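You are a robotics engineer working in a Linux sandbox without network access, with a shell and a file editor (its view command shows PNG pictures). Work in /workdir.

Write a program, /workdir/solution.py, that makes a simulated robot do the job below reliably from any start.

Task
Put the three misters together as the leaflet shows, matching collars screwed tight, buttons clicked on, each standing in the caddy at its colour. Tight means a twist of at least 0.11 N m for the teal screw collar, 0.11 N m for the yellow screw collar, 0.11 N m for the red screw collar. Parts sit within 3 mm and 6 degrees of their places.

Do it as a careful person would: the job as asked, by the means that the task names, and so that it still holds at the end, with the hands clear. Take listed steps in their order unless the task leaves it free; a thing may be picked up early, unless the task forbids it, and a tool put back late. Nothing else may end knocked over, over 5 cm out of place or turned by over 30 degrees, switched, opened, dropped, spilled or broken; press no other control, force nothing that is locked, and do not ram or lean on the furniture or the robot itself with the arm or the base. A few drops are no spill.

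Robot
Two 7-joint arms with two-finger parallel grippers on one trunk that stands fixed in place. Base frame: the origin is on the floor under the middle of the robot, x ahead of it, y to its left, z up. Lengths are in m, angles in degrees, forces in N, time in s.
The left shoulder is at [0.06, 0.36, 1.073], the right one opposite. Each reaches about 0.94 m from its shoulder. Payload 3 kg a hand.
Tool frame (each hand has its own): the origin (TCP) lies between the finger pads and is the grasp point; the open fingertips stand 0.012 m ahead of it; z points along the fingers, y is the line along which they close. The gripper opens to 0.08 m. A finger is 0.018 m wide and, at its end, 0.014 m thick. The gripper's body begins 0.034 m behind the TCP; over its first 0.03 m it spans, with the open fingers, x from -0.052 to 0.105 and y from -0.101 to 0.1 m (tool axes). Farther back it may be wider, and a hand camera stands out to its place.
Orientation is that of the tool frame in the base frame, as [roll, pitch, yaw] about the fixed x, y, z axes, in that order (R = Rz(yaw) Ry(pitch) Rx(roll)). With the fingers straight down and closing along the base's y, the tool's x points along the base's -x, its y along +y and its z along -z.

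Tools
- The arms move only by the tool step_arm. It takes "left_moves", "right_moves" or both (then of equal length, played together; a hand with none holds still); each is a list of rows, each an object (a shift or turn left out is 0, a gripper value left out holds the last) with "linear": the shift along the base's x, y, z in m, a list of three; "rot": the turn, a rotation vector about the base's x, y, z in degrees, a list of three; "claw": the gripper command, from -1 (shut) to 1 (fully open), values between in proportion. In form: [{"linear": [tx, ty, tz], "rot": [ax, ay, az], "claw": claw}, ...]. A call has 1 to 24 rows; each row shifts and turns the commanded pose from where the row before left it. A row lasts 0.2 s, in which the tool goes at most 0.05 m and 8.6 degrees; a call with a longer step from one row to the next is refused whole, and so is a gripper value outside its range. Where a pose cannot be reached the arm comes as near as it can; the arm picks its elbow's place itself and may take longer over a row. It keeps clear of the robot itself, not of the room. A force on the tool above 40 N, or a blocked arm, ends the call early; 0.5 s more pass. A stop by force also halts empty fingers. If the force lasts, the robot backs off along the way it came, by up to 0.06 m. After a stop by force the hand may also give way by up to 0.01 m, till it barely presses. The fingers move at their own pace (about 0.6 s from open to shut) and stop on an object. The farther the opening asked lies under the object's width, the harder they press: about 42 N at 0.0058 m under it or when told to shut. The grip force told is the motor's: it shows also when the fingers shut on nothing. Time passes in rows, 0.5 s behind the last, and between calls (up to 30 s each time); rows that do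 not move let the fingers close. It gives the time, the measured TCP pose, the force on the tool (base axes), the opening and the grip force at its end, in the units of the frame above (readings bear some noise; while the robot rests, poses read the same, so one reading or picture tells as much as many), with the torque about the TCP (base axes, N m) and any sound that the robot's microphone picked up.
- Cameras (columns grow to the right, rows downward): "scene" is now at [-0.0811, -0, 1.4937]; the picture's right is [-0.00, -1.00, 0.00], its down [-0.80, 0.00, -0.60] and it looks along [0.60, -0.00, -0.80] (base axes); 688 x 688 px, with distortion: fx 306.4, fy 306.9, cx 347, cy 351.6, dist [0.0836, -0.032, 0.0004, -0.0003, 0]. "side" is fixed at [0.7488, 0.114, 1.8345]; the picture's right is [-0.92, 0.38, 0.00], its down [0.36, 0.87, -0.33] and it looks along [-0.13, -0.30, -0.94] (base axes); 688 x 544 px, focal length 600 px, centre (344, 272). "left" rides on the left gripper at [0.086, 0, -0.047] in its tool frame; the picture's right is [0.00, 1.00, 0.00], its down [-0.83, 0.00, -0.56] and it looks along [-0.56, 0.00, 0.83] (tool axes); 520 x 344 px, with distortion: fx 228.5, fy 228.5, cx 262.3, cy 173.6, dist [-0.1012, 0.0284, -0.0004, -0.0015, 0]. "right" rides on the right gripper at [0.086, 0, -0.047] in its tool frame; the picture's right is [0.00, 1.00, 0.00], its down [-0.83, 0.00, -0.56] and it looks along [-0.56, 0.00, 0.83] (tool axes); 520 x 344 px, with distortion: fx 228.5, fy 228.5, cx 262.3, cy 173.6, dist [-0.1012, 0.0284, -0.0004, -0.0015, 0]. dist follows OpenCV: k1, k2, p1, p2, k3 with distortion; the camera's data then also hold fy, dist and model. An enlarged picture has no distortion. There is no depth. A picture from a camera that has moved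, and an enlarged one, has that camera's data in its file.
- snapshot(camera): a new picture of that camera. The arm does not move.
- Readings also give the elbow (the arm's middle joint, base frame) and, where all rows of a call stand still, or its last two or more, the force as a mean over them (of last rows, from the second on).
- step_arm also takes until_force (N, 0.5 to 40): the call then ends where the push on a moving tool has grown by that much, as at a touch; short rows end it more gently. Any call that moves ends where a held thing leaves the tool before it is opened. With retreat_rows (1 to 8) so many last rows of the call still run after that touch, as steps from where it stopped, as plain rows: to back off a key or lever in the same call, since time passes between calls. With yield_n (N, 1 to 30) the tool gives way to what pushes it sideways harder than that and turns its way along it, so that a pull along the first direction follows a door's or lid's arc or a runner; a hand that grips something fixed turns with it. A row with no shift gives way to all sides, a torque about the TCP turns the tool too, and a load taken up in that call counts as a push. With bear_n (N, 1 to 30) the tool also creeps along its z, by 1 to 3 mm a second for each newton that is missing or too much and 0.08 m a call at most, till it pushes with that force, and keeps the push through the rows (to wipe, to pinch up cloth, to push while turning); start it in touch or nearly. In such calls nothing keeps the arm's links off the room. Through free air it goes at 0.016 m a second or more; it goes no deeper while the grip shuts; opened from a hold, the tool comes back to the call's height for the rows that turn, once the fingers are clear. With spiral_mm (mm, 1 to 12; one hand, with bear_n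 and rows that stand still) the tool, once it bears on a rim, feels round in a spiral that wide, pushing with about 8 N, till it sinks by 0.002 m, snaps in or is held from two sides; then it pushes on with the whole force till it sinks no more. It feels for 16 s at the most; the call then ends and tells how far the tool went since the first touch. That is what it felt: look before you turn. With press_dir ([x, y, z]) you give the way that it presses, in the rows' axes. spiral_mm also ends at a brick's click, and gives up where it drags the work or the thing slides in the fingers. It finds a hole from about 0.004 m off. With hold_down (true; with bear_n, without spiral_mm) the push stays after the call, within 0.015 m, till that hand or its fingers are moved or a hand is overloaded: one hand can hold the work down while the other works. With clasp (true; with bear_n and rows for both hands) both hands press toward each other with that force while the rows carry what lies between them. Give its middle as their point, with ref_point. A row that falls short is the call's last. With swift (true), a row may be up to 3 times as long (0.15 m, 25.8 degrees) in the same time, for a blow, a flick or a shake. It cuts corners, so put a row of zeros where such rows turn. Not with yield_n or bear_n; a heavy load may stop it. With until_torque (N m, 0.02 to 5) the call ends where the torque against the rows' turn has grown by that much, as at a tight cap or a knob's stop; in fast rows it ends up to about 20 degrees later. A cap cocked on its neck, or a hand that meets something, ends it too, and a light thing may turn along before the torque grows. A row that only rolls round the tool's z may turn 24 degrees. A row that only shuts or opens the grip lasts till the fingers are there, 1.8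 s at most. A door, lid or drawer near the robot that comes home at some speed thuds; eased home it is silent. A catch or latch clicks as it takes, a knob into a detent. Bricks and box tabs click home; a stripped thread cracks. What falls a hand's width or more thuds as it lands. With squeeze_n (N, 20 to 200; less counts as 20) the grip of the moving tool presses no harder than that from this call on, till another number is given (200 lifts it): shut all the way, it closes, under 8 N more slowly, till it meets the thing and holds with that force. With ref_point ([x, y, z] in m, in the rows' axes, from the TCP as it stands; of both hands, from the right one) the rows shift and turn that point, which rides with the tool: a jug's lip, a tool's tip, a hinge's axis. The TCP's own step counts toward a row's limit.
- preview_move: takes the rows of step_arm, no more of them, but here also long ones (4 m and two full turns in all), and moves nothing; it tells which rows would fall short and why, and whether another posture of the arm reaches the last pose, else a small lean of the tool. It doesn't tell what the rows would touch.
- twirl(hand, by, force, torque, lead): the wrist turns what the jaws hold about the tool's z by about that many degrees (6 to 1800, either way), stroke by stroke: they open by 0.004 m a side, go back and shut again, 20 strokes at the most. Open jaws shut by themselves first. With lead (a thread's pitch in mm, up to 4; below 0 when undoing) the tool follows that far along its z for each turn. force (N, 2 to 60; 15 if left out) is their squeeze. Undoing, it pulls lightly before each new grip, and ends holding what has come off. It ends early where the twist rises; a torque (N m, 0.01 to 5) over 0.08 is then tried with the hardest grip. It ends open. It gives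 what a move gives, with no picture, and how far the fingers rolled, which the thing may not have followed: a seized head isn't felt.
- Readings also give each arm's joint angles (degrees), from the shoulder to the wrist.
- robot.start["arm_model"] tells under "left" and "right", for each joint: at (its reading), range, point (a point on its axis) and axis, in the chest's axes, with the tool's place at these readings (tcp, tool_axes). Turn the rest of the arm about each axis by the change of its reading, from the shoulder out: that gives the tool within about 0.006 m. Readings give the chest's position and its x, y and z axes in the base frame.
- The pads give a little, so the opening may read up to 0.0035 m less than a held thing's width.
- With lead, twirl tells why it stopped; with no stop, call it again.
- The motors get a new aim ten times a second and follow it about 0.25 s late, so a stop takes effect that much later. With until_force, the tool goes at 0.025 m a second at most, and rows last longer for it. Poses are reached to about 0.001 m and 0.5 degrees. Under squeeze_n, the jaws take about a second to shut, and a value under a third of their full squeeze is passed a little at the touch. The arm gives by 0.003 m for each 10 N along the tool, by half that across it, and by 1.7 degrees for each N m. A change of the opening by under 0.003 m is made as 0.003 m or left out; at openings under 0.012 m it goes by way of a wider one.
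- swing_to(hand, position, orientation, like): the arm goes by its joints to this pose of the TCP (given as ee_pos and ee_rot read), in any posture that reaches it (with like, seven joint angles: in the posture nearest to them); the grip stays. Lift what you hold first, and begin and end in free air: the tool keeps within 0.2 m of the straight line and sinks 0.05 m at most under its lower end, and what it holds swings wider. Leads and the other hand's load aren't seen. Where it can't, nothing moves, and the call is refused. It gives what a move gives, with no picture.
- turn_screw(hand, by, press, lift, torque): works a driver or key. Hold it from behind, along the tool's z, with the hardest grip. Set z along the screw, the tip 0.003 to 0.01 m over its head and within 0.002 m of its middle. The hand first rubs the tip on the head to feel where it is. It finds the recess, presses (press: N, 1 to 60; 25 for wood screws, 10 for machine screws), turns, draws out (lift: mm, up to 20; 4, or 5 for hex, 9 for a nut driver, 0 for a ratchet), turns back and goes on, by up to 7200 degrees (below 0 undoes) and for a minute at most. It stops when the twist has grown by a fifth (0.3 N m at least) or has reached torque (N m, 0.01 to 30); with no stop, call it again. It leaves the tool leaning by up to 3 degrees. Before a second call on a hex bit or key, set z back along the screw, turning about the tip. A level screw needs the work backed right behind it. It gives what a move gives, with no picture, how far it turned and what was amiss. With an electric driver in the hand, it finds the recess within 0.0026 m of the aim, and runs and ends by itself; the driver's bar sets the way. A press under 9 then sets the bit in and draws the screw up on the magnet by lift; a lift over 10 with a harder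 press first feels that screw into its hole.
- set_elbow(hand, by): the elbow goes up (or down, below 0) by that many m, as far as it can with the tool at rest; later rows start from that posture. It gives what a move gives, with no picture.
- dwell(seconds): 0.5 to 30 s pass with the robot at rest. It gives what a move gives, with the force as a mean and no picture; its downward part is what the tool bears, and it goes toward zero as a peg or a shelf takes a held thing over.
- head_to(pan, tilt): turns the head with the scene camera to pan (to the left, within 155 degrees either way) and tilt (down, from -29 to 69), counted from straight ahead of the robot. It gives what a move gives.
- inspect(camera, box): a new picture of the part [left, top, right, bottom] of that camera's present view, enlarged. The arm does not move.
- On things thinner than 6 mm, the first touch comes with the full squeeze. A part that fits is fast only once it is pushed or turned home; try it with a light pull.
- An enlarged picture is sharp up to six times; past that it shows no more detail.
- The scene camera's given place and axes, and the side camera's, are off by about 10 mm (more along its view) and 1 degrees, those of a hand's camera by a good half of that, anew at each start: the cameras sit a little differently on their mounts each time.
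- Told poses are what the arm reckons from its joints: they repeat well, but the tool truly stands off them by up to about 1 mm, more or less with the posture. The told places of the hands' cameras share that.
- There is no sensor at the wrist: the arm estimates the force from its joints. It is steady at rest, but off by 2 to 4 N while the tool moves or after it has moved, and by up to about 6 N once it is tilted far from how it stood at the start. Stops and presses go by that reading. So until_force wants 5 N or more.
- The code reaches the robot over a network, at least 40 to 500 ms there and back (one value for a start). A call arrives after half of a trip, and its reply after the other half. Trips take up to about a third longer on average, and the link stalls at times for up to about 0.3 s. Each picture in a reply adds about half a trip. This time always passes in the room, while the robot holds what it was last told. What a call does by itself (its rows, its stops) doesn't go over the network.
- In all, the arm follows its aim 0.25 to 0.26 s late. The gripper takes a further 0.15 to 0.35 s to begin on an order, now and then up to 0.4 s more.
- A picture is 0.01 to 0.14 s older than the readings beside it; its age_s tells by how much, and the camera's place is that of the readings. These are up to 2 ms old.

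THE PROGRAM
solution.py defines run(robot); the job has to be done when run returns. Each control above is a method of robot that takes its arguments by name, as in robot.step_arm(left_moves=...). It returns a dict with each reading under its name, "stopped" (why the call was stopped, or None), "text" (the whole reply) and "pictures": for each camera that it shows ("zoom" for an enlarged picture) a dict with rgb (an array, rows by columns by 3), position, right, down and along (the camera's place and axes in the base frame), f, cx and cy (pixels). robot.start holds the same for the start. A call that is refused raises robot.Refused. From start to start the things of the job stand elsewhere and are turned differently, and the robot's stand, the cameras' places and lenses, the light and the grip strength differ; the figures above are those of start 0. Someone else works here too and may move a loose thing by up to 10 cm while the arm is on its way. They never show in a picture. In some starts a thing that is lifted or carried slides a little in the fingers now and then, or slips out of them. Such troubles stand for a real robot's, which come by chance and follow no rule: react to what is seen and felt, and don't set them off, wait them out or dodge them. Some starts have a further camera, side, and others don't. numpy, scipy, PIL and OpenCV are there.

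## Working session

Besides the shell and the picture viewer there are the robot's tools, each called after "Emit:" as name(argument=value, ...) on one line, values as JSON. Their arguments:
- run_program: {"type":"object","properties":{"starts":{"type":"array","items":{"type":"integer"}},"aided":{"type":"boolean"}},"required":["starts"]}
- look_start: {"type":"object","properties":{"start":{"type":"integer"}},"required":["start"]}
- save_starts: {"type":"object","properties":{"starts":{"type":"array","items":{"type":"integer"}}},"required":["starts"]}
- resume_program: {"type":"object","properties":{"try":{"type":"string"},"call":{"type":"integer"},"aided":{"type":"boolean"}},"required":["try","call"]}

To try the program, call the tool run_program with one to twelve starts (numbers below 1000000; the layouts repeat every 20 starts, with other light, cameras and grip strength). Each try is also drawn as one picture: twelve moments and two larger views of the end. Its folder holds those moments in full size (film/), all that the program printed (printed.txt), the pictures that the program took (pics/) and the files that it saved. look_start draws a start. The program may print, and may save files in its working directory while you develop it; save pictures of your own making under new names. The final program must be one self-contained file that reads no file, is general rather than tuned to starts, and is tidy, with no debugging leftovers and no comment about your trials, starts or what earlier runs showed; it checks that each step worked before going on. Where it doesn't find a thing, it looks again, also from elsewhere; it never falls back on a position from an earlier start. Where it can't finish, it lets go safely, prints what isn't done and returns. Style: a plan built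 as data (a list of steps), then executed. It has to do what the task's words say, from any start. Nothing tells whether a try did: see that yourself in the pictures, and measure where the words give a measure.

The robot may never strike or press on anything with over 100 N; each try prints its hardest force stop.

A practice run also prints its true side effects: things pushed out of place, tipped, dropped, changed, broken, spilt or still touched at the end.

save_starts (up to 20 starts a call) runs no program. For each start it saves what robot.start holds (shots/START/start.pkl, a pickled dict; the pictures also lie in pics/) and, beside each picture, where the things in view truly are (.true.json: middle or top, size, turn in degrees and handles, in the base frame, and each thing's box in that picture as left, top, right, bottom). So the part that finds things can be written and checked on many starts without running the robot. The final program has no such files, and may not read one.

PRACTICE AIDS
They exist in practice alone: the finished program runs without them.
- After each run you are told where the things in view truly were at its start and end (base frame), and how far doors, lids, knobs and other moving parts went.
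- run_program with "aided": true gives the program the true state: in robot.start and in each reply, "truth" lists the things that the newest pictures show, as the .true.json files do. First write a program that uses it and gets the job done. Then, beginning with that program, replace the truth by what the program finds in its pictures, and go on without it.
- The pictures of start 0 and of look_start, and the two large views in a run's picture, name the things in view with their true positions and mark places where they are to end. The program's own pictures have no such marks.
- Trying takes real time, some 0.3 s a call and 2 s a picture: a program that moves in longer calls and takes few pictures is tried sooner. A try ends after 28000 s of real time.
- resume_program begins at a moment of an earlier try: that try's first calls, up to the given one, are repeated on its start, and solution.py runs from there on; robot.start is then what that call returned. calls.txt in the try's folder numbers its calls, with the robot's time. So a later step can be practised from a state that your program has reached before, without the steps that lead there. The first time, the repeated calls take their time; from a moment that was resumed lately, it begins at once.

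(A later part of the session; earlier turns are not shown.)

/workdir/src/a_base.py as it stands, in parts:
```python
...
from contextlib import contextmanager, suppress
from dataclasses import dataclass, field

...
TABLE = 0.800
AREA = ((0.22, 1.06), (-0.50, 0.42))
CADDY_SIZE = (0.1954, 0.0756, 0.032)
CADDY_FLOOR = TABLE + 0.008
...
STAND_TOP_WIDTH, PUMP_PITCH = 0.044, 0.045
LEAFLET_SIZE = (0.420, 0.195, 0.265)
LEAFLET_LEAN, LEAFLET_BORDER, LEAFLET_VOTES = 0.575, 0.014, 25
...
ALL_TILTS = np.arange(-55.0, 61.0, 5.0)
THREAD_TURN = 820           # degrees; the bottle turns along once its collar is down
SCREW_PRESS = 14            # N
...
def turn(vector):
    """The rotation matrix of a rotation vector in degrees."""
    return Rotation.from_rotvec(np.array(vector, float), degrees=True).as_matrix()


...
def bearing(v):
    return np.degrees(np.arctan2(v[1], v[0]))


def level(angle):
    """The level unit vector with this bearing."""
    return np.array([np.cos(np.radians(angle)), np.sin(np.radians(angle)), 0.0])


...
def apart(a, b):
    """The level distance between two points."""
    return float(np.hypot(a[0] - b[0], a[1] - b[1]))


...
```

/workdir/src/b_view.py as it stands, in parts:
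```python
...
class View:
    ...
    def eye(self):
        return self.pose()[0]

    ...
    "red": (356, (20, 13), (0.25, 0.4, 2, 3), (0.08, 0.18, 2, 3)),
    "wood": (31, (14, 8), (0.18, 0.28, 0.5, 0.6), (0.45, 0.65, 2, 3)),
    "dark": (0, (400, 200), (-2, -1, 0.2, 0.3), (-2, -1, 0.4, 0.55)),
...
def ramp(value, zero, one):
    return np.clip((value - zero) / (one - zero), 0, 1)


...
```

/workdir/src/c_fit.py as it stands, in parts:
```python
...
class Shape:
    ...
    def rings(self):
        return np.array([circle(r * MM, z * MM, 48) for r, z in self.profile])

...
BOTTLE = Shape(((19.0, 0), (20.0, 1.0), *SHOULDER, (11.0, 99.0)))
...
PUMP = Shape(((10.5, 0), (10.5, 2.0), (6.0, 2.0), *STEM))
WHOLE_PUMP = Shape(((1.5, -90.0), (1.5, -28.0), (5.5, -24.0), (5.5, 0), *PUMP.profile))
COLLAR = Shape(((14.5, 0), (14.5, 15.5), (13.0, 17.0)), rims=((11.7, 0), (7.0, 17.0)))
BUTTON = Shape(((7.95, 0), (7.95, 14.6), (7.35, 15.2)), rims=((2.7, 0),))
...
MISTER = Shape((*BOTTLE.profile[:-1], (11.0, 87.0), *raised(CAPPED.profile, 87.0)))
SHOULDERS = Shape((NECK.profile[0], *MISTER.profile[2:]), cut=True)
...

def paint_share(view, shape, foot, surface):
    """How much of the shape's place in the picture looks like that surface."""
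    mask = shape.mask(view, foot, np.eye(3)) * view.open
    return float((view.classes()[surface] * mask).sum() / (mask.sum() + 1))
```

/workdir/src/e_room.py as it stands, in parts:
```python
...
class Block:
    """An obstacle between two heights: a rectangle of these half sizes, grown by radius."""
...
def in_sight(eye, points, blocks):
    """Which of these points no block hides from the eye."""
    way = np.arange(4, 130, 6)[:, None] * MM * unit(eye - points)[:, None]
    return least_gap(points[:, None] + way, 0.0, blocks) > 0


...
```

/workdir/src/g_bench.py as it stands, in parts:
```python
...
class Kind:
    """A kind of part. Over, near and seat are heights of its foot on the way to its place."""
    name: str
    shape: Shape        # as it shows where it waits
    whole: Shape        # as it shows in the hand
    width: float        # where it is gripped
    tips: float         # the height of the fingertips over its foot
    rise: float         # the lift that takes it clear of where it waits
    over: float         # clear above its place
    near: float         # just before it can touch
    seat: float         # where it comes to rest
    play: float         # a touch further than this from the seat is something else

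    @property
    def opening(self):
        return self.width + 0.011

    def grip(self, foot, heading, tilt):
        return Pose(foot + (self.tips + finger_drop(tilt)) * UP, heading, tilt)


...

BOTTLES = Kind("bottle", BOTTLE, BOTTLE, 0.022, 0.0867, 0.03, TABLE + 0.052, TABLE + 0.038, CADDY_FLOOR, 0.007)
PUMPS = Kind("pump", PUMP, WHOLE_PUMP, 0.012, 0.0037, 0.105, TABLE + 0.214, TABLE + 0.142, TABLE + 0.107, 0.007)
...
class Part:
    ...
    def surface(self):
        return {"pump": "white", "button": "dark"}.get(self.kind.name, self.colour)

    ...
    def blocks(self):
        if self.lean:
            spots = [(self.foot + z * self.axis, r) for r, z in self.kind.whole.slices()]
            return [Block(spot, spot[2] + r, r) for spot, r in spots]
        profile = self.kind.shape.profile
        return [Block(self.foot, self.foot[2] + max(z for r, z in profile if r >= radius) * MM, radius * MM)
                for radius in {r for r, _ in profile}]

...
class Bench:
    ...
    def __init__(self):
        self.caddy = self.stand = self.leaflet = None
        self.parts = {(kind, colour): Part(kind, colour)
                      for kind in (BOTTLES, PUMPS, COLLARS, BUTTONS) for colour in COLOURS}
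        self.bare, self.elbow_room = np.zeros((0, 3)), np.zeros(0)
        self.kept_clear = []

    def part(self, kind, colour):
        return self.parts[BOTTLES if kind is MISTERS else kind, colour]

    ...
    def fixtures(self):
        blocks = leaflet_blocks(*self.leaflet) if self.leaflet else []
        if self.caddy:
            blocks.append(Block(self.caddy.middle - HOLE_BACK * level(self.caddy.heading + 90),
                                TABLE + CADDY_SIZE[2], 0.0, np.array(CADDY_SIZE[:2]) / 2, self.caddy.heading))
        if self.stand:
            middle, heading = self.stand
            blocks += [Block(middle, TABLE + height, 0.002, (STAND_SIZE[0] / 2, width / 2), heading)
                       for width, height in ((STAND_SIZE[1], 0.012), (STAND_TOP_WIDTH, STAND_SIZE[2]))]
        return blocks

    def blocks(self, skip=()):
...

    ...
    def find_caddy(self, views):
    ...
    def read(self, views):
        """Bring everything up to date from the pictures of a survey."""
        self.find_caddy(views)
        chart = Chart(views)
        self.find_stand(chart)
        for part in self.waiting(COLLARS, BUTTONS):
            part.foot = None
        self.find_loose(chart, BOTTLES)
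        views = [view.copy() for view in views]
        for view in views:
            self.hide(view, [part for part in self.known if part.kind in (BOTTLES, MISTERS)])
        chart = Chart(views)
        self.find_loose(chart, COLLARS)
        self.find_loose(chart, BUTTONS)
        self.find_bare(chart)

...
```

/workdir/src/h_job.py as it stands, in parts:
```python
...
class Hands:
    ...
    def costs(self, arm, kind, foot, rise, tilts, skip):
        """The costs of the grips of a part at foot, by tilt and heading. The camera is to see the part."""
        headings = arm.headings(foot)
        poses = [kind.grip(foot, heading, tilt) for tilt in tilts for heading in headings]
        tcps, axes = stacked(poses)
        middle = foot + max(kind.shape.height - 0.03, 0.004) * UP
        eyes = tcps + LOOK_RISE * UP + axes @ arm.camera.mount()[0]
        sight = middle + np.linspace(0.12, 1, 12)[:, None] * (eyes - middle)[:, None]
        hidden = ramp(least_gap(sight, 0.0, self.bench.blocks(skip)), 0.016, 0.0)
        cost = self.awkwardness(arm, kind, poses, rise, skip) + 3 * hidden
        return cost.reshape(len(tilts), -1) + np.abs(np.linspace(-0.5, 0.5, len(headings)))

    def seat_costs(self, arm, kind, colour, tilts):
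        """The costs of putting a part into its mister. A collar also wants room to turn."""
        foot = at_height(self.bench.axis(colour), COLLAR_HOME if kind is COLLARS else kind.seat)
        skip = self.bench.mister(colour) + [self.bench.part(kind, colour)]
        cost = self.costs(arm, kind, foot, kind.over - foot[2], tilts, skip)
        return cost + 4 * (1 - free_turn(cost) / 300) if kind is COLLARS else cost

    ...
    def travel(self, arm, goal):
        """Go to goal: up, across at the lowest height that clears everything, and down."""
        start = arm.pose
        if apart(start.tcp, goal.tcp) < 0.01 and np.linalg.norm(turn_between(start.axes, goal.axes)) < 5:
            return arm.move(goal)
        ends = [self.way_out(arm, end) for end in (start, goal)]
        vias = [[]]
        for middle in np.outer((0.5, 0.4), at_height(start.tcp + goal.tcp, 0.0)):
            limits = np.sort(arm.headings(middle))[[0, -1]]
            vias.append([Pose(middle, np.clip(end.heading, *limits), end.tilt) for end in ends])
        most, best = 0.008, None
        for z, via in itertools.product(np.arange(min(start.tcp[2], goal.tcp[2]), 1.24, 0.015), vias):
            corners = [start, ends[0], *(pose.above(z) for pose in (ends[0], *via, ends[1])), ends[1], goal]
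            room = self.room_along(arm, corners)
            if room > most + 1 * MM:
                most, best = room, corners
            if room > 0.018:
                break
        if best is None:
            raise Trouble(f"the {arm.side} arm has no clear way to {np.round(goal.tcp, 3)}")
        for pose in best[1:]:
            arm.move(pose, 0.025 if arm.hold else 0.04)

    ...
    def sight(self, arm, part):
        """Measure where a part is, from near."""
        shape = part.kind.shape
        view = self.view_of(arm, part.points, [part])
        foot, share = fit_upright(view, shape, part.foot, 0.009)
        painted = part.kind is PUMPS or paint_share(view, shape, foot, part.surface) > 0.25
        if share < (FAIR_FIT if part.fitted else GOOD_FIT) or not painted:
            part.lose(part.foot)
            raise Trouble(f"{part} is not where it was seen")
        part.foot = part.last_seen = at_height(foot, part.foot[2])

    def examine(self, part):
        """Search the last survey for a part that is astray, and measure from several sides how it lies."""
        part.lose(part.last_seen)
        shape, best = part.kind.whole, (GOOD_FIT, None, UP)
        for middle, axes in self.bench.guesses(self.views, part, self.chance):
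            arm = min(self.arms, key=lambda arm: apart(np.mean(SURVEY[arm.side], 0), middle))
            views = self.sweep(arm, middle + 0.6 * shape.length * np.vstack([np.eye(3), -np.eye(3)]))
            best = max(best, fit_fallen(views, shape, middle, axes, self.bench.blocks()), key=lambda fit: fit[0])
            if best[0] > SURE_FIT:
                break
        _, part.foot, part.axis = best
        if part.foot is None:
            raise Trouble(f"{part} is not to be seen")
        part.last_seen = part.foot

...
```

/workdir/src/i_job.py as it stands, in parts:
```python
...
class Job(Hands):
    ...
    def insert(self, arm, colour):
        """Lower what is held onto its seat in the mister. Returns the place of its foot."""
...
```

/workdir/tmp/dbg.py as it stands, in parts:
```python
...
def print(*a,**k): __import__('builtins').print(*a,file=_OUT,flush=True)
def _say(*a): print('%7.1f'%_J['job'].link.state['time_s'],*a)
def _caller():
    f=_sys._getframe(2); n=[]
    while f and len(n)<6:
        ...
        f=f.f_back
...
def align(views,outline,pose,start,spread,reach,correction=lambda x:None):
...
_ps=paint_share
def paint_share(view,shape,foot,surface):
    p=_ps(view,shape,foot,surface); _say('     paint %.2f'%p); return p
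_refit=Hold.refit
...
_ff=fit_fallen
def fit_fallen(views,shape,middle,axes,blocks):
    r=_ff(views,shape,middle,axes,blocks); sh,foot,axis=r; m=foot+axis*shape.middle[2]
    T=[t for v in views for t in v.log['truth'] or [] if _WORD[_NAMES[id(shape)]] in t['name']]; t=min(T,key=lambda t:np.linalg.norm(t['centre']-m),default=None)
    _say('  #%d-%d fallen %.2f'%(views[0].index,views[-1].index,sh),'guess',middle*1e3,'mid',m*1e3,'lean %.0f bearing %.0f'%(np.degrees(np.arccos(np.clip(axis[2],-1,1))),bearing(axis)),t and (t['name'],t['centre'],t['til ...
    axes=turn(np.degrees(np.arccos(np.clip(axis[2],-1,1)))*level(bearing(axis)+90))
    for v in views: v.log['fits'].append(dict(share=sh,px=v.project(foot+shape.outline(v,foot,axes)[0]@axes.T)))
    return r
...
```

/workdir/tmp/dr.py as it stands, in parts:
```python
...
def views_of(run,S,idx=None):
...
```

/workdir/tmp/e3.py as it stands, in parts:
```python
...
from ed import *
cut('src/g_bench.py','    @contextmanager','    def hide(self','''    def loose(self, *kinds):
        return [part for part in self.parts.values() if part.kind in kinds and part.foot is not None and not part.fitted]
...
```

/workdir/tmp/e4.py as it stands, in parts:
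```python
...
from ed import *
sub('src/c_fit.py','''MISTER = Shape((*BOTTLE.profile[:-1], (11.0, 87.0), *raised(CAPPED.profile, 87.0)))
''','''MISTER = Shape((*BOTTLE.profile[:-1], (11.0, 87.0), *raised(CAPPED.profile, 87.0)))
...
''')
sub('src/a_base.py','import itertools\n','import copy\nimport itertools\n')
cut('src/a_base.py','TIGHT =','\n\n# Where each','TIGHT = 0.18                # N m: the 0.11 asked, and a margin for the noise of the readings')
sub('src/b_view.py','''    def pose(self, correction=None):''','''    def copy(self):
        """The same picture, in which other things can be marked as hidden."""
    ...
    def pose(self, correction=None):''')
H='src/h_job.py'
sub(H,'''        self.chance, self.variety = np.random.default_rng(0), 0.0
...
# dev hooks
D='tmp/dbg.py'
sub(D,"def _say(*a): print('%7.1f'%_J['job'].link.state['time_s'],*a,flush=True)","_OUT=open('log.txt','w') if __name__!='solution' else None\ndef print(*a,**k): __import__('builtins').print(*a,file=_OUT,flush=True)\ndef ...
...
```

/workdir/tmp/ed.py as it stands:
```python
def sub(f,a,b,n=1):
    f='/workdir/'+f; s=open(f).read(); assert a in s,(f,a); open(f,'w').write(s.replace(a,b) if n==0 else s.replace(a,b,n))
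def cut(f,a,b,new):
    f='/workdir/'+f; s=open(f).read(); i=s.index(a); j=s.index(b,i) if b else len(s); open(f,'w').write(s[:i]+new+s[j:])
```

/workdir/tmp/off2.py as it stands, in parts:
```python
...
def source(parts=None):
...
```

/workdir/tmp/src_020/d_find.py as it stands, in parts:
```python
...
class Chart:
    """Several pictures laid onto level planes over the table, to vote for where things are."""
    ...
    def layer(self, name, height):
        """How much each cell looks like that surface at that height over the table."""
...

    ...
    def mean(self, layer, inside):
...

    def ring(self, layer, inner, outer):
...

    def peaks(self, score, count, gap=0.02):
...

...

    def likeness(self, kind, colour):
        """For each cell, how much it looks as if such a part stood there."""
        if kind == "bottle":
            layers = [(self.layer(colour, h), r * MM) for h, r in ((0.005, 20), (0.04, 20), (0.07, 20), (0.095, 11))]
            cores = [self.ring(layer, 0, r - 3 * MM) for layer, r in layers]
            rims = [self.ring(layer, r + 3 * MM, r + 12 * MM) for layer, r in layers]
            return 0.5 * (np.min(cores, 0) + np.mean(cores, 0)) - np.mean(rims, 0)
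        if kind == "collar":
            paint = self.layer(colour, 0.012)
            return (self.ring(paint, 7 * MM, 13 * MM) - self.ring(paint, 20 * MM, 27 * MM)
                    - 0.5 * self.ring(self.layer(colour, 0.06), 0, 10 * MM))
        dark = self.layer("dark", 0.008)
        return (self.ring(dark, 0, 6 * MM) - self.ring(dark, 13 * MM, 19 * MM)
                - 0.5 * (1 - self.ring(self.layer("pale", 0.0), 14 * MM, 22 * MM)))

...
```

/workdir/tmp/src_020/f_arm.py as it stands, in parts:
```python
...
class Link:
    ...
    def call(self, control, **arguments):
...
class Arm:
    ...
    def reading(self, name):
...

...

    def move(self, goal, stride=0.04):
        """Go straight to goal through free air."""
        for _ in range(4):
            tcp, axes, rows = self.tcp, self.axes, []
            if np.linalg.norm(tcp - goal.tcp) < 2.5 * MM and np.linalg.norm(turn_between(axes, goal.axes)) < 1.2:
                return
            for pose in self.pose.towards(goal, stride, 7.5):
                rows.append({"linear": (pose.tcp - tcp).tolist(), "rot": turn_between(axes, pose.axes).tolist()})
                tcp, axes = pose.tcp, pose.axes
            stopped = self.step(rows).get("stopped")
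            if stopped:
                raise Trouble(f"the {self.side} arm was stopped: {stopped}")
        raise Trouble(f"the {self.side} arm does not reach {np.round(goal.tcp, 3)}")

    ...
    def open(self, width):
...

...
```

```bash
cd /workdir; cp -r src tmp/src_026; cat > tmp/e1.py <<'EOF'
import sys; sys.path.insert(0,'tmp')
from ed import *
# pail
sub('src/a_base.py','LEAFLET_SIZE = (','PAIL_RADIUS, PAIL_HEIGHT = 0.085, 0.125\nLEAFLET_SIZE = (')
sub('src/a_base.py','AREA = ((0.22, 1.06), (-0.50, 0.42))','AREA = ((0.22, 1.06), (-0.50, 0.42))\nPAIL_AREA = ((0.40, 1.00), (0.05, 0.65))')
sub('src/b_view.py','    "wood": (','    "blue": (215, (22, 12), (0.25, 0.4, 2, 3), (0.03, 0.06, 0.8, 1.0)),\n    "wood": (')
sub('src/d_find.py','    def likeness(self','''    def pail(self):
        """The likeliest water pail: its score and its middle."""
        pale = self.layer("pale", PAIL_HEIGHT)
        score = (self.ring(self.layer("blue", 0.0), 0, 0.65 * PAIL_RADIUS) - self.ring(pale, 0, PAIL_RADIUS - 0.005)
                 + 0.5 * self.ring(pale, PAIL_RADIUS + 0.005, PAIL_RADIUS + 0.025))
        return self.peaks(score, 1)[0]

    def likeness(self''')
sub('src/g_bench.py','self.caddy = self.stand = self.leaflet = None','self.caddy = self.stand = self.leaflet = self.pail = None')
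sub('src/g_bench.py','''        if self.caddy:
            blocks.append(''','''        if self.pail:
            blocks.append(self.pail)
        if self.caddy:
            blocks.append(''')
sub('src/g_bench.py','''        self.find_caddy(views)
        chart = Chart(views)
''','''        self.find_caddy(views)
        score, middle = Chart(views, PAIL_AREA).pail()
        if score > 0.45:
            self.pail = Block(middle, TABLE + PAIL_HEIGHT + 0.005, PAIL_RADIUS + 0.008)
        chart = Chart(views)
''')
# elbow
sub('src/f_arm.py','    def move(self, goal','''    def raise_elbow(self):
        """Left to itself, the elbow wanders to one side till a joint is at its end."""
        if abs(self.reading("joint angles")[2]) > 15:
            self.link.call("set_elbow", hand=self.side, by=0.3)

    def move(self, goal''')
sub('src/h_job.py','''        start = arm.pose
        if apart(start.tcp''','''        arm.raise_elbow()
        start = arm.pose
        if apart(start.tcp''')
# kinds
sub('src/a_base.py','from dataclasses import dataclass, field','from dataclasses import dataclass, field, replace')
sub('src/a_base.py','THREAD_TURN =','SKEWS = (0, -20, 20, -40, 40)\nTHREAD_TURN =')
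sub('src/g_bench.py','''    rise: float         # the lift''','''    belly: float        # the same where it is taken round its widest
    rise: float         # the lift''')
sub('src/g_bench.py','''heading, tilt)


def finger_drop''','''heading, tilt)

    def askew(self, angle):
        """The same kind, taken round its widest with the fingers turned so far from straight across."""
        c, s, _ = np.abs(level(angle))
        stout = 2 * self.whole.radius if self.belly > 0 else self.width
        width = np.clip((stout + 0.018 * s) / c, 2 * self.whole.radius, np.hypot(stout, self.whole.length))
        return replace(self, width=width, tips=self.belly)


def finger_drop''')
cut('src/g_bench.py','BOTTLES = Kind(','COLLAR_HOME','''BOTTLES = Kind("bottle", BOTTLE, BOTTLE, 0.022, 0.0867, 0.045,
               0.03, TABLE + 0.052, TABLE + 0.038, CADDY_FLOOR, 0.007)
PUMPS = Kind("pump", PUMP, WHOLE_PUMP, 0.012, 0.0037, -0.011,
             0.105, TABLE + 0.214, TABLE + 0.142, TABLE + 0.107, 0.007)
COLLARS = Kind("collar", COLLAR, COLLAR, 0.029, 0.003, -0.001,
               0.03, TABLE + 0.150, TABLE + 0.121, TABLE + 0.100, 0.0035)
BUTTONS = Kind("button", BUTTON, BUTTON, 0.016, 0.003, -0.001,
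               0.03, TABLE + 0.152, TABLE + 0.137, TABLE + 0.124, 0.0035)
MISTERS = Kind("body", SHOULDERS, MISTER, 0.029, 0.090, 0.052,
               0.044, TABLE + 0.052, TABLE + 0.038, CADDY_FLOOR, 0.007)
''')
# fits
sub('src/c_fit.py','''def paint_share(view, shape, foot, surface):
    """How much of the shape's place in the picture looks like that surface."""
    mask = shape.mask(view, foot, np.eye(3)) * view.open''','''def paint_share(view, shape, foot, axes, surface):
    """How much of the shape's place in the picture looks like that surface."""
    mask = shape.mask(view, foot, axes) * view.open''')
sub('src/h_job.py','paint_share(view, shape, foot, part.surface)','paint_share(view, shape, foot, np.eye(3), part.surface)')
sub('tmp/dbg.py','''def paint_share(view,shape,foot,surface):
    p=_ps(view,shape,foot,surface); _say('     paint %.2f'%p); return p''','''def paint_share(view,shape,foot,axes,surface):
    p=_ps(view,shape,foot,axes,surface)
    if _caller()[0]=='sight': _say('     paint %.2f'%p)
    return p''')
EOF
python tmp/e1.py; grep -n "fallen" runs/026_start5[123]/log.txt | cut -c1-200 | sed 's/  */ /g'
```

```text
runs/026_start51/log.txt:48: 231.8 #33-37 fallen 0.95 guess [679.5 38.4 886.2] mid [679.3 38.2 881.5] lean 0 bearing -12 ('teal mister bottle', [0.68, 0.038, 0.881], 0)
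runs/026_start51/log.txt:116: 523.0 #72-76 fallen 0.82 guess [543.3 153.8 812.5] mid [543.7 152.9 811. ] lean 90 bearing -66 ('spray pump', [0.544, 0.153, 0.81], 90)
runs/026_start51/log.txt:119:put a pump into the red bottle: no hand has room to take the red mister's pump where it has fallen
runs/026_start51/log.txt:132: 617.2 #90-94 fallen 0.85 guess [543.8 153.6 810.3] mid [543.7 152.6 811.3] lean 90 bearing -66 ('spray pump', [0.544, 0.153, 0.81], 90)
runs/026_start51/log.txt:135:put a pump into the red bottle: no hand has room to take the red mister's pump where it has fallen
runs/026_start51/log.txt:148: 712.5 #108-112 fallen 0.83 guess [544.7 150.8 811.1] mid [543.7 153. 812.6] lean 91 bearing -66 ('spray pump', [0.544, 0.153, 0.81], 90)
runs/026_start51/log.txt:151:put a pump into the red bottle: no hand has room to take the red mister's pump where it has fallen
runs/026_start51/log.txt:215: 1146.8 #176-183 fallen 0.67 guess [ 747.4 -148.3 810.3] mid [ 748.5 -147.6 811. ] lean 0 bearing 128 ('yellow screw collar', [0.748, -0.147, 0.808], 0)
runs/026_start51/log.txt:216: 1186.1 #184-187 fallen 0.42 guess [663.1 102.3 908.5] mid [670.5 101. 886. ] lean 112 bearing 143 ('teal screw collar', [0.774, -0.015, 0.808], 0)
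runs/026_start52/log.txt:56: 257.7 #37-44 fallen 0.97 guess [ 668.8 -173.7 855.1] mid [ 669.6 -176.4 849.6] lean 0 bearing -167 ('yellow mister bottle', [0.67, -0.178, 0.849], 0)
runs/026_start52/log.txt:91: 414.4 #63-70 fallen 0.91 guess [ 588.7 -240.1 820.8] mid [ 590.4 -240.8 819.8] lean 90 bearing -57 ('red mister bottle', [0.59, -0.242, 0.82], 90)
runs/026_start52/log.txt:114: 539.9 #84-88 fallen 0.91 guess [609.5 16.2 858. ] mid [610.3 15.5 825.8] lean 180 bearing -42 ('red mister bottle', [0.61, 0.015, 0.849], 0)
runs/026_start52/log.txt:133: 645.3 #102-106 fallen 0.96 guess [610.5 15.3 858.1] mid [610.3 15.6 850.2] lean 0 bearing 157 ('red mister bottle', [0.61, 0.015, 0.849], 0)
runs/026_start52/log.txt:174: 819.6 #129-132 fallen 0.93 guess [417.5 27.5 867. ] mid [417.4 28.2 867.1] lean 1 bearing 68 ('spray pump', [0.418, 0.029, 0.867], 0)
runs/026_start52/log.txt:206: 975.0 #151-158 fallen 0.76 guess [585.9 -75.6 834.4] mid [588.6 -75.1 827.6] lean 117 bearing 22 ('spray pump', [0.589, -0.076, 0.826], 116)
runs/026_start52/log.txt:222: 1106.1 #172-179 fallen 0.74 guess [590.3 -75.3 828.8] mid [588.8 -74.6 827.4] lean 116 bearing 23 ('spray pump', [0.589, -0.075, 0.826], 116)
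runs/026_start52/log.txt:238: 1233.4 #193-200 fallen 0.73 guess [590.7 -73.5 830. ] mid [588.5 -74.2 827.3] lean 116 bearing 24 ('spray pump', [0.589, -0.075, 0.826], 116)
runs/026_start52/log.txt:275: 1452.6 #228-235 fallen 0.80 guess [ 488.9 -128.3 814.1] mid [ 489.8 -127.2 809. ] lean 1 bearing 174 ('teal screw collar', [0.49, -0.128, 0.808], 0)
runs/026_start52/log.txt:366: 2039.1 #306-313 fallen 0.88 guess [ 535.2 -129.7 842.1] mid [ 534.7 -130. 839.7] lean 1 bearing 115 ('spray button', [0.535, -0.131, 0.839], 0)
runs/026_start53/log.txt:64: 288.6 #41-48 fallen 0.93 guess [ 662.7 -253.4 859.4] mid [ 663.4 -255.7 850. ] lean 0 bearing -160 ('red mister bottle', [0.663, -0.256, 0.849], 0)
runs/026_start53/log.txt:105: 475.6 #71-75 fallen 0.75 guess [412.3 58.2 811.9] mid [411.6 59.1 810.8] lean 90 bearing -118 ('spray pump', [0.412, 0.059, 0.81], 90)
runs/026_start53/log.txt:122: 593.4 #89-93 fallen 0.80 guess [414.7 62. 810.4] mid [411.7 59.1 810.2] lean 89 bearing -118 ('spray pump', [0.412, 0.059, 0.81], 90)
runs/026_start53/log.txt:146: 715.5 #106-109 fallen 0.84 guess [458. 70.9 831.3] mid [454.8 70.4 830.7] lean 119 bearing -147 ('spray pump', [0.454, 0.07, 0.829], 119)
runs/026_start53/log.txt:149:put a pump into the yellow bottle: no hand has room to take the yellow mister's pump where it has fallen
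runs/026_start53/log.txt:192: 933.1 #139-142 fallen 0.89 guess [630.2 -6.6 813.4] mid [630. -5.3 809.1] lean 1 bearing -11 ('teal screw collar', [0.63, -0.006, 0.808], 0)
runs/026_start53/log.txt:248: 1281.8 #177-181 fallen 0.96 guess [540.8 54.2 862.5] mid [537.8 57.2 894.2] lean 0 bearing -34 ('teal mister bottle', [0.538, 0.057, 0.881], 0)
runs/026_start53/log.txt:310: 1655.5 #211-215 fallen 0.53 guess [517.4 68.2 931.6] mid [516.8 63.2 905.5] lean 96 bearing -100 ('spray button', [0.455, -0.046, 0.807], 0)
runs/026_start53/log.txt:311: 1685.4 #216-220 fallen 0.72 guess [496.9 55.8 834.7] mid [487.2 56.3 829. ] lean 32 bearing -87 ('spray button', [0.455, -0.046, 0.807], 0)
runs/026_start53/log.txt:314:click a button onto the teal mister: no hand has room to take the teal mister's button where it has fallen
runs/026_start53/log.txt:325: 1783.5 #234-238 fallen 0.42 guess [517.4 68.2 931.6] mid [521.7 65.5 913.3] lean 157 bearing 14 ('spray button', [0.455, -0.046, 0.807], 0)
runs/026_start53/log.txt:326: 1816.5 #239-243 fallen 0.28 guess [403.4 -16. 951. ] mid [407.9 -8.8 968.8] lean 90 bearing 135 ('spray button', [0.372, 0.005, 0.807], 0)
runs/026_start53/log.txt:327: 1844.4 #244-248 fallen 0.43 guess [503.5 55.1 834.8] mid [502.9 72.6 839.5] lean 91 bearing -42 ('spray button', [0.455, -0.046, 0.807], 0)
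runs/026_start53/log.txt:328: 1869.6 #249-252 fallen 0.00 guess [504.7 76.2 817.6] mid [504.7 76.2 817.6] lean 180 bearing 0 ('spray button', [0.455, -0.046, 0.807], 0)
runs/026_start53/log.txt:329: 1891.9 #253-256 fallen 0.31 guess [397.7 -17.2 929.2] mid [397.2 -22.9 925.9] lean 90 bearing 135 ('spray button', [0.372, 0.005, 0.807], 0)
runs/026_start53/log.txt:341: 1984.5 #269-272 fallen 0.57 guess [517.4 68.2 931.6] mid [522.4 67.2 906.6] lean 94 bearing -39 ('spray button', [0.455, -0.046, 0.807], 0)
runs/026_start53/log.txt:342: 2012.9 #273-276 fallen 0.42 guess [512.2 54.9 832.4] mid [503.4 54.7 840. ] lean 161 bearing -92 ('spray button', [0.455, -0.046, 0.807], 0)
runs/026_start53/log.txt:343: 2038.1 #277-280 fallen 0.42 guess [399.5 -11.5 945.7] mid [399.7 -17.8 935.6] lean 90 bearing 135 ('spray button', [0.372, 0.005, 0.807], 0)
runs/026_start53/log.txt:344: 2063.2 #281-284 fallen 0.00 guess [500.4 77.5 818.2] mid [500.4 77.5 818.2] lean 180 bearing 0 ('spray button', [0.455, -0.046, 0.807], 0)
runs/026_start53/log.txt:345: 2085.7 #285-288 fallen 0.54 guess [459.3 61.7 826. ] mid [450.7 74.7 806.6] lean 79 bearing 133 ('spray button', [0.372, 0.005, 0.807], 0)
```

```bash
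cd /workdir; cat > tmp/e2.py <<'EOF'
import sys; sys.path.insert(0,'tmp')
from ed import *
cut('src/e_search.py','def fit_fallen(',None,'''def fit_fallen(views, shape, surface, middle, axes, blocks):
    """The pose of a part that lies anyhow about this guess, as (share, foot, axis)."""
    def refine(middle, axes, reach):
        def pose(x):
            turned = axes @ turn([*x[3:], 0])
            return x[:3] - turned @ shape.middle, turned

        def outline(view, x):
            foot, turned = pose(x)
            points, tangents = shape.outline(view, foot, turned)
            clear = in_sight(view.eye, foot + points @ turned.T, blocks)
            shown.append(clear.mean())
            return points[clear], tangents[clear]

        shown = []
        x, share = align(views, outline, pose, (*middle, 0, 0), (reach, reach, reach, 20, 20), reach)
        foot, turned = pose(x)
        sunk = TABLE - (foot + shape.rings() @ turned.T)[..., 2].min()
        return share * ramp(np.mean(shown[-len(views):]), 0.0, 0.3) * ramp(sunk, 0.02, 0.004), x[:3], turned

    def merit(fit):
        """An underside shows one more rim, so it wins a tie."""
        return fit[0] - 0.04 * fit[2][2, 2]

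    ways = range(0, 180, 45) if shape.length < 0.03 else [bearing(axes[:, 2])]
    starts = [axes, np.eye(3), *(turn([0, 0, way]) @ turn([0, 90, 0]) for way in ways)]
    fits = [refine(middle, start * flip, 0.011) for start in starts for flip in (1, (1, -1, -1))]
    for count, reach in ((6, 0.006), (3, 0.003)):
        fits = [refine(*fit[1:], reach) for fit in sorted(fits, key=merit)[-count:]]
    share, middle, axes = max(fits, key=merit)
    foot = middle - axes @ shape.middle
    if surface != "white":
        paint = np.percentile([paint_share(view, shape, foot, axes, surface) for view in views], 70)
        share *= ramp(paint, 0.1, 0.5)
    return share, foot, axes[:, 2]
''')
sub('src/h_job.py','''            best = max(best, fit_fallen(views, shape, middle, axes, self.bench.blocks()), key=lambda fit: fit[0])
''','''            fit = fit_fallen(views, shape, part.surface, middle, axes, self.bench.blocks())
            best = max(best, fit, key=lambda fit: fit[0])
''')
sub('tmp/dbg.py','''def fit_fallen(views,shape,middle,axes,blocks):
    r=_ff(views,shape,middle,axes,blocks)''','''def fit_fallen(views,shape,surface,middle,axes,blocks):
    r=_ff(views,shape,surface,middle,axes,blocks)''')
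EOF
python tmp/e2.py
cat > tmp/h4.py <<'EOF'
from dr import *
exec(source())
import re
_ps=paint_share
P=[]
def paint_share(*a): r=_ps(*a); P.append(r); return r
for run in sys.argv[1:]:
    L=[l for l in open(f'runs/{run}/log.txt') if ' fallen ' in l and '#' in l]
    for l in L:
        m=re.search(r'#(\d+)-(\d+) fallen (\S+) guess \[(.*?)\] mid \[(.*?)\] lean (\S+) bearing (\S+) \(.(.*?).,',l)
        a,b=int(m[1]),int(m[2]); name=m[8]
        if 'pump' in name: continue
        _,V=views_of(run,globals(),range(a,b+1)); V=list(V.values())
        shape,surf=(BUTTON,'dark') if 'button' in name else (COLLAR if 'collar' in name else BOTTLE,name.split()[0])
        mid=np.array(m[5].split(),float)/1e3; axes=turn(float(m[6])*level(float(m[7])+90))
        P.clear(); [paint_share(v,shape,mid-axes@shape.middle,axes,surf) for v in V]
        print(run,a,name,m[3],mid*1e3,m[6],np.array(P),'%.2f'%np.percentile(P,70))
EOF
PYTHONPATH=tmp python tmp/h4.py 026_start50 026_start51 026_start52 026_start53
```

```text
Traceback (most recent call last):
  File "/workdir/tmp/h4.py", line 1, in <module>
    from dr import *
  File "/workdir/tmp/dr.py", line 2, in <module>
    from off2 import *
  File "/workdir/tmp/off2.py", line 1, in <module>
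    import pickle,glob,sys,os,numpy as np,cv2,time
ModuleNotFoundError: No module named 'cv2'
```

```bash
cd /workdir; python tmp/h4.py 026_start50 026_start51 026_start52 026_start53
```

```text
026_start50 37 yellow mister bottle 0.93 [ 529.6 -106.5  849.7] 0 [0.78 0.77 0.86 0.86 0.9  0.85 0.89 0.81] 0.86
026_start50 148 teal mister bottle 0.96 [620.  -43.5 893.5] 0 [0.82 0.73 0.83 0.79 0.8 ] 0.82
026_start50 172 yellow screw collar 0.88 [ 564.1 -167.5  808.6] 0 [0.81 0.81 0.8  0.78 0.77 0.8  0.83 0.77] 0.81
026_start50 207 spray button 0.83 [542.4 -42.4 806.6] 0 [0.93 0.95 0.97 0.99 0.97] 0.97
026_start51 33 teal mister bottle 0.95 [679.3  38.2 881.5] 0 [0.91 0.91 0.88 0.9  0.89] 0.91
026_start51 176 yellow screw collar 0.67 [ 748.5 -147.6  811. ] 0 [0.78 0.51 0.78 0.78 0.71 0.81 0.82 0.83] 0.81
026_start51 184 teal screw collar 0.42 [670.5 101.  886. ] 112 [0. 0. 0. 0.] 0.00
026_start52 37 yellow mister bottle 0.97 [ 669.6 -176.4  849.6] 0 [0.82 0.79 0.85 0.91 0.77 0.78 0.82 0.85] 0.84
026_start52 63 red mister bottle 0.91 [ 590.4 -240.8  819.8] 90 [0.96 0.95 0.96 0.96 0.96 0.88 0.88 0.88] 0.96
026_start52 84 red mister bottle 0.91 [610.3  15.5 825.8] 180 [0.93 0.96 0.96 0.95 0.95] 0.96
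026_start52 102 red mister bottle 0.96 [610.3  15.6 850.2] 0 [0.96 0.96 0.95 0.95 0.95] 0.96
026_start52 228 teal screw collar 0.80 [ 489.8 -127.2  809. ] 1 [0.85 0.85 0.8  0.76 0.68 0.63 0.6  0.73] 0.79
026_start52 306 spray button 0.88 [ 534.7 -130.   839.7] 1 [0.62 0.6  0.63 0.58 0.24 0.71 0.58 0.74] 0.63
026_start53 41 red mister bottle 0.93 [ 663.4 -255.7  850. ] 0 [0.96 0.95 0.95 0.92 0.92 0.94 0.95 0.76] 0.95
026_start53 139 teal screw collar 0.89 [630.   -5.3 809.1] 1 [0.79 0.83 0.73 0.72] 0.80
026_start53 177 teal mister bottle 0.96 [537.8  57.2 894.2] 0 [0.81 0.82 0.8  0.71 0.68] 0.81
026_start53 211 spray button 0.53 [516.8  63.2 905.5] 96 [0.06 0.03 0.02 0.03 0.02] 0.03
026_start53 216 spray button 0.72 [487.2  56.3 829. ] 32 [0.08 0.07 0.04 0.05 0.08] 0.08
026_start53 234 spray button 0.42 [521.7  65.5 913.3] 157 [0.04 0.   0.   0.01 0.01] 0.01
026_start53 239 spray button 0.28 [407.9  -8.8 968.8] 90 [0.99 1.   0.97 0.   0.97] 0.99
026_start53 244 spray button 0.43 [502.9  72.6 839.5] 91 [0.2  0.08 0.04 0.06 0.27] 0.18
026_start53 249 spray button 0.00 [504.7  76.2 817.6] 180 [0.18 0.14 0.04 0.27] 0.19
026_start53 253 spray button 0.31 [397.2 -22.9 925.9] 90 [0.99 0.39 0.   0.95] 0.96
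026_start53 269 spray button 0.57 [522.4  67.2 906.6] 94 [0.07 0.01 0.01 0.02] 0.02
026_start53 273 spray button 0.42 [503.4  54.7 840. ] 161 [0.08 0.   0.17 0.17] 0.17
026_start53 277 spray button 0.42 [399.7 -17.8 935.6] 90 [0.91 0.   0.   0.95] 0.91
026_start53 281 spray button 0.00 [500.4  77.5 818.2] 180 [0.15 0.11 0.06 0.24] 0.16
026_start53 285 spray button 0.54 [450.7  74.7 806.6] 79 [0.   0.45 0.22 0.35] 0.36
```

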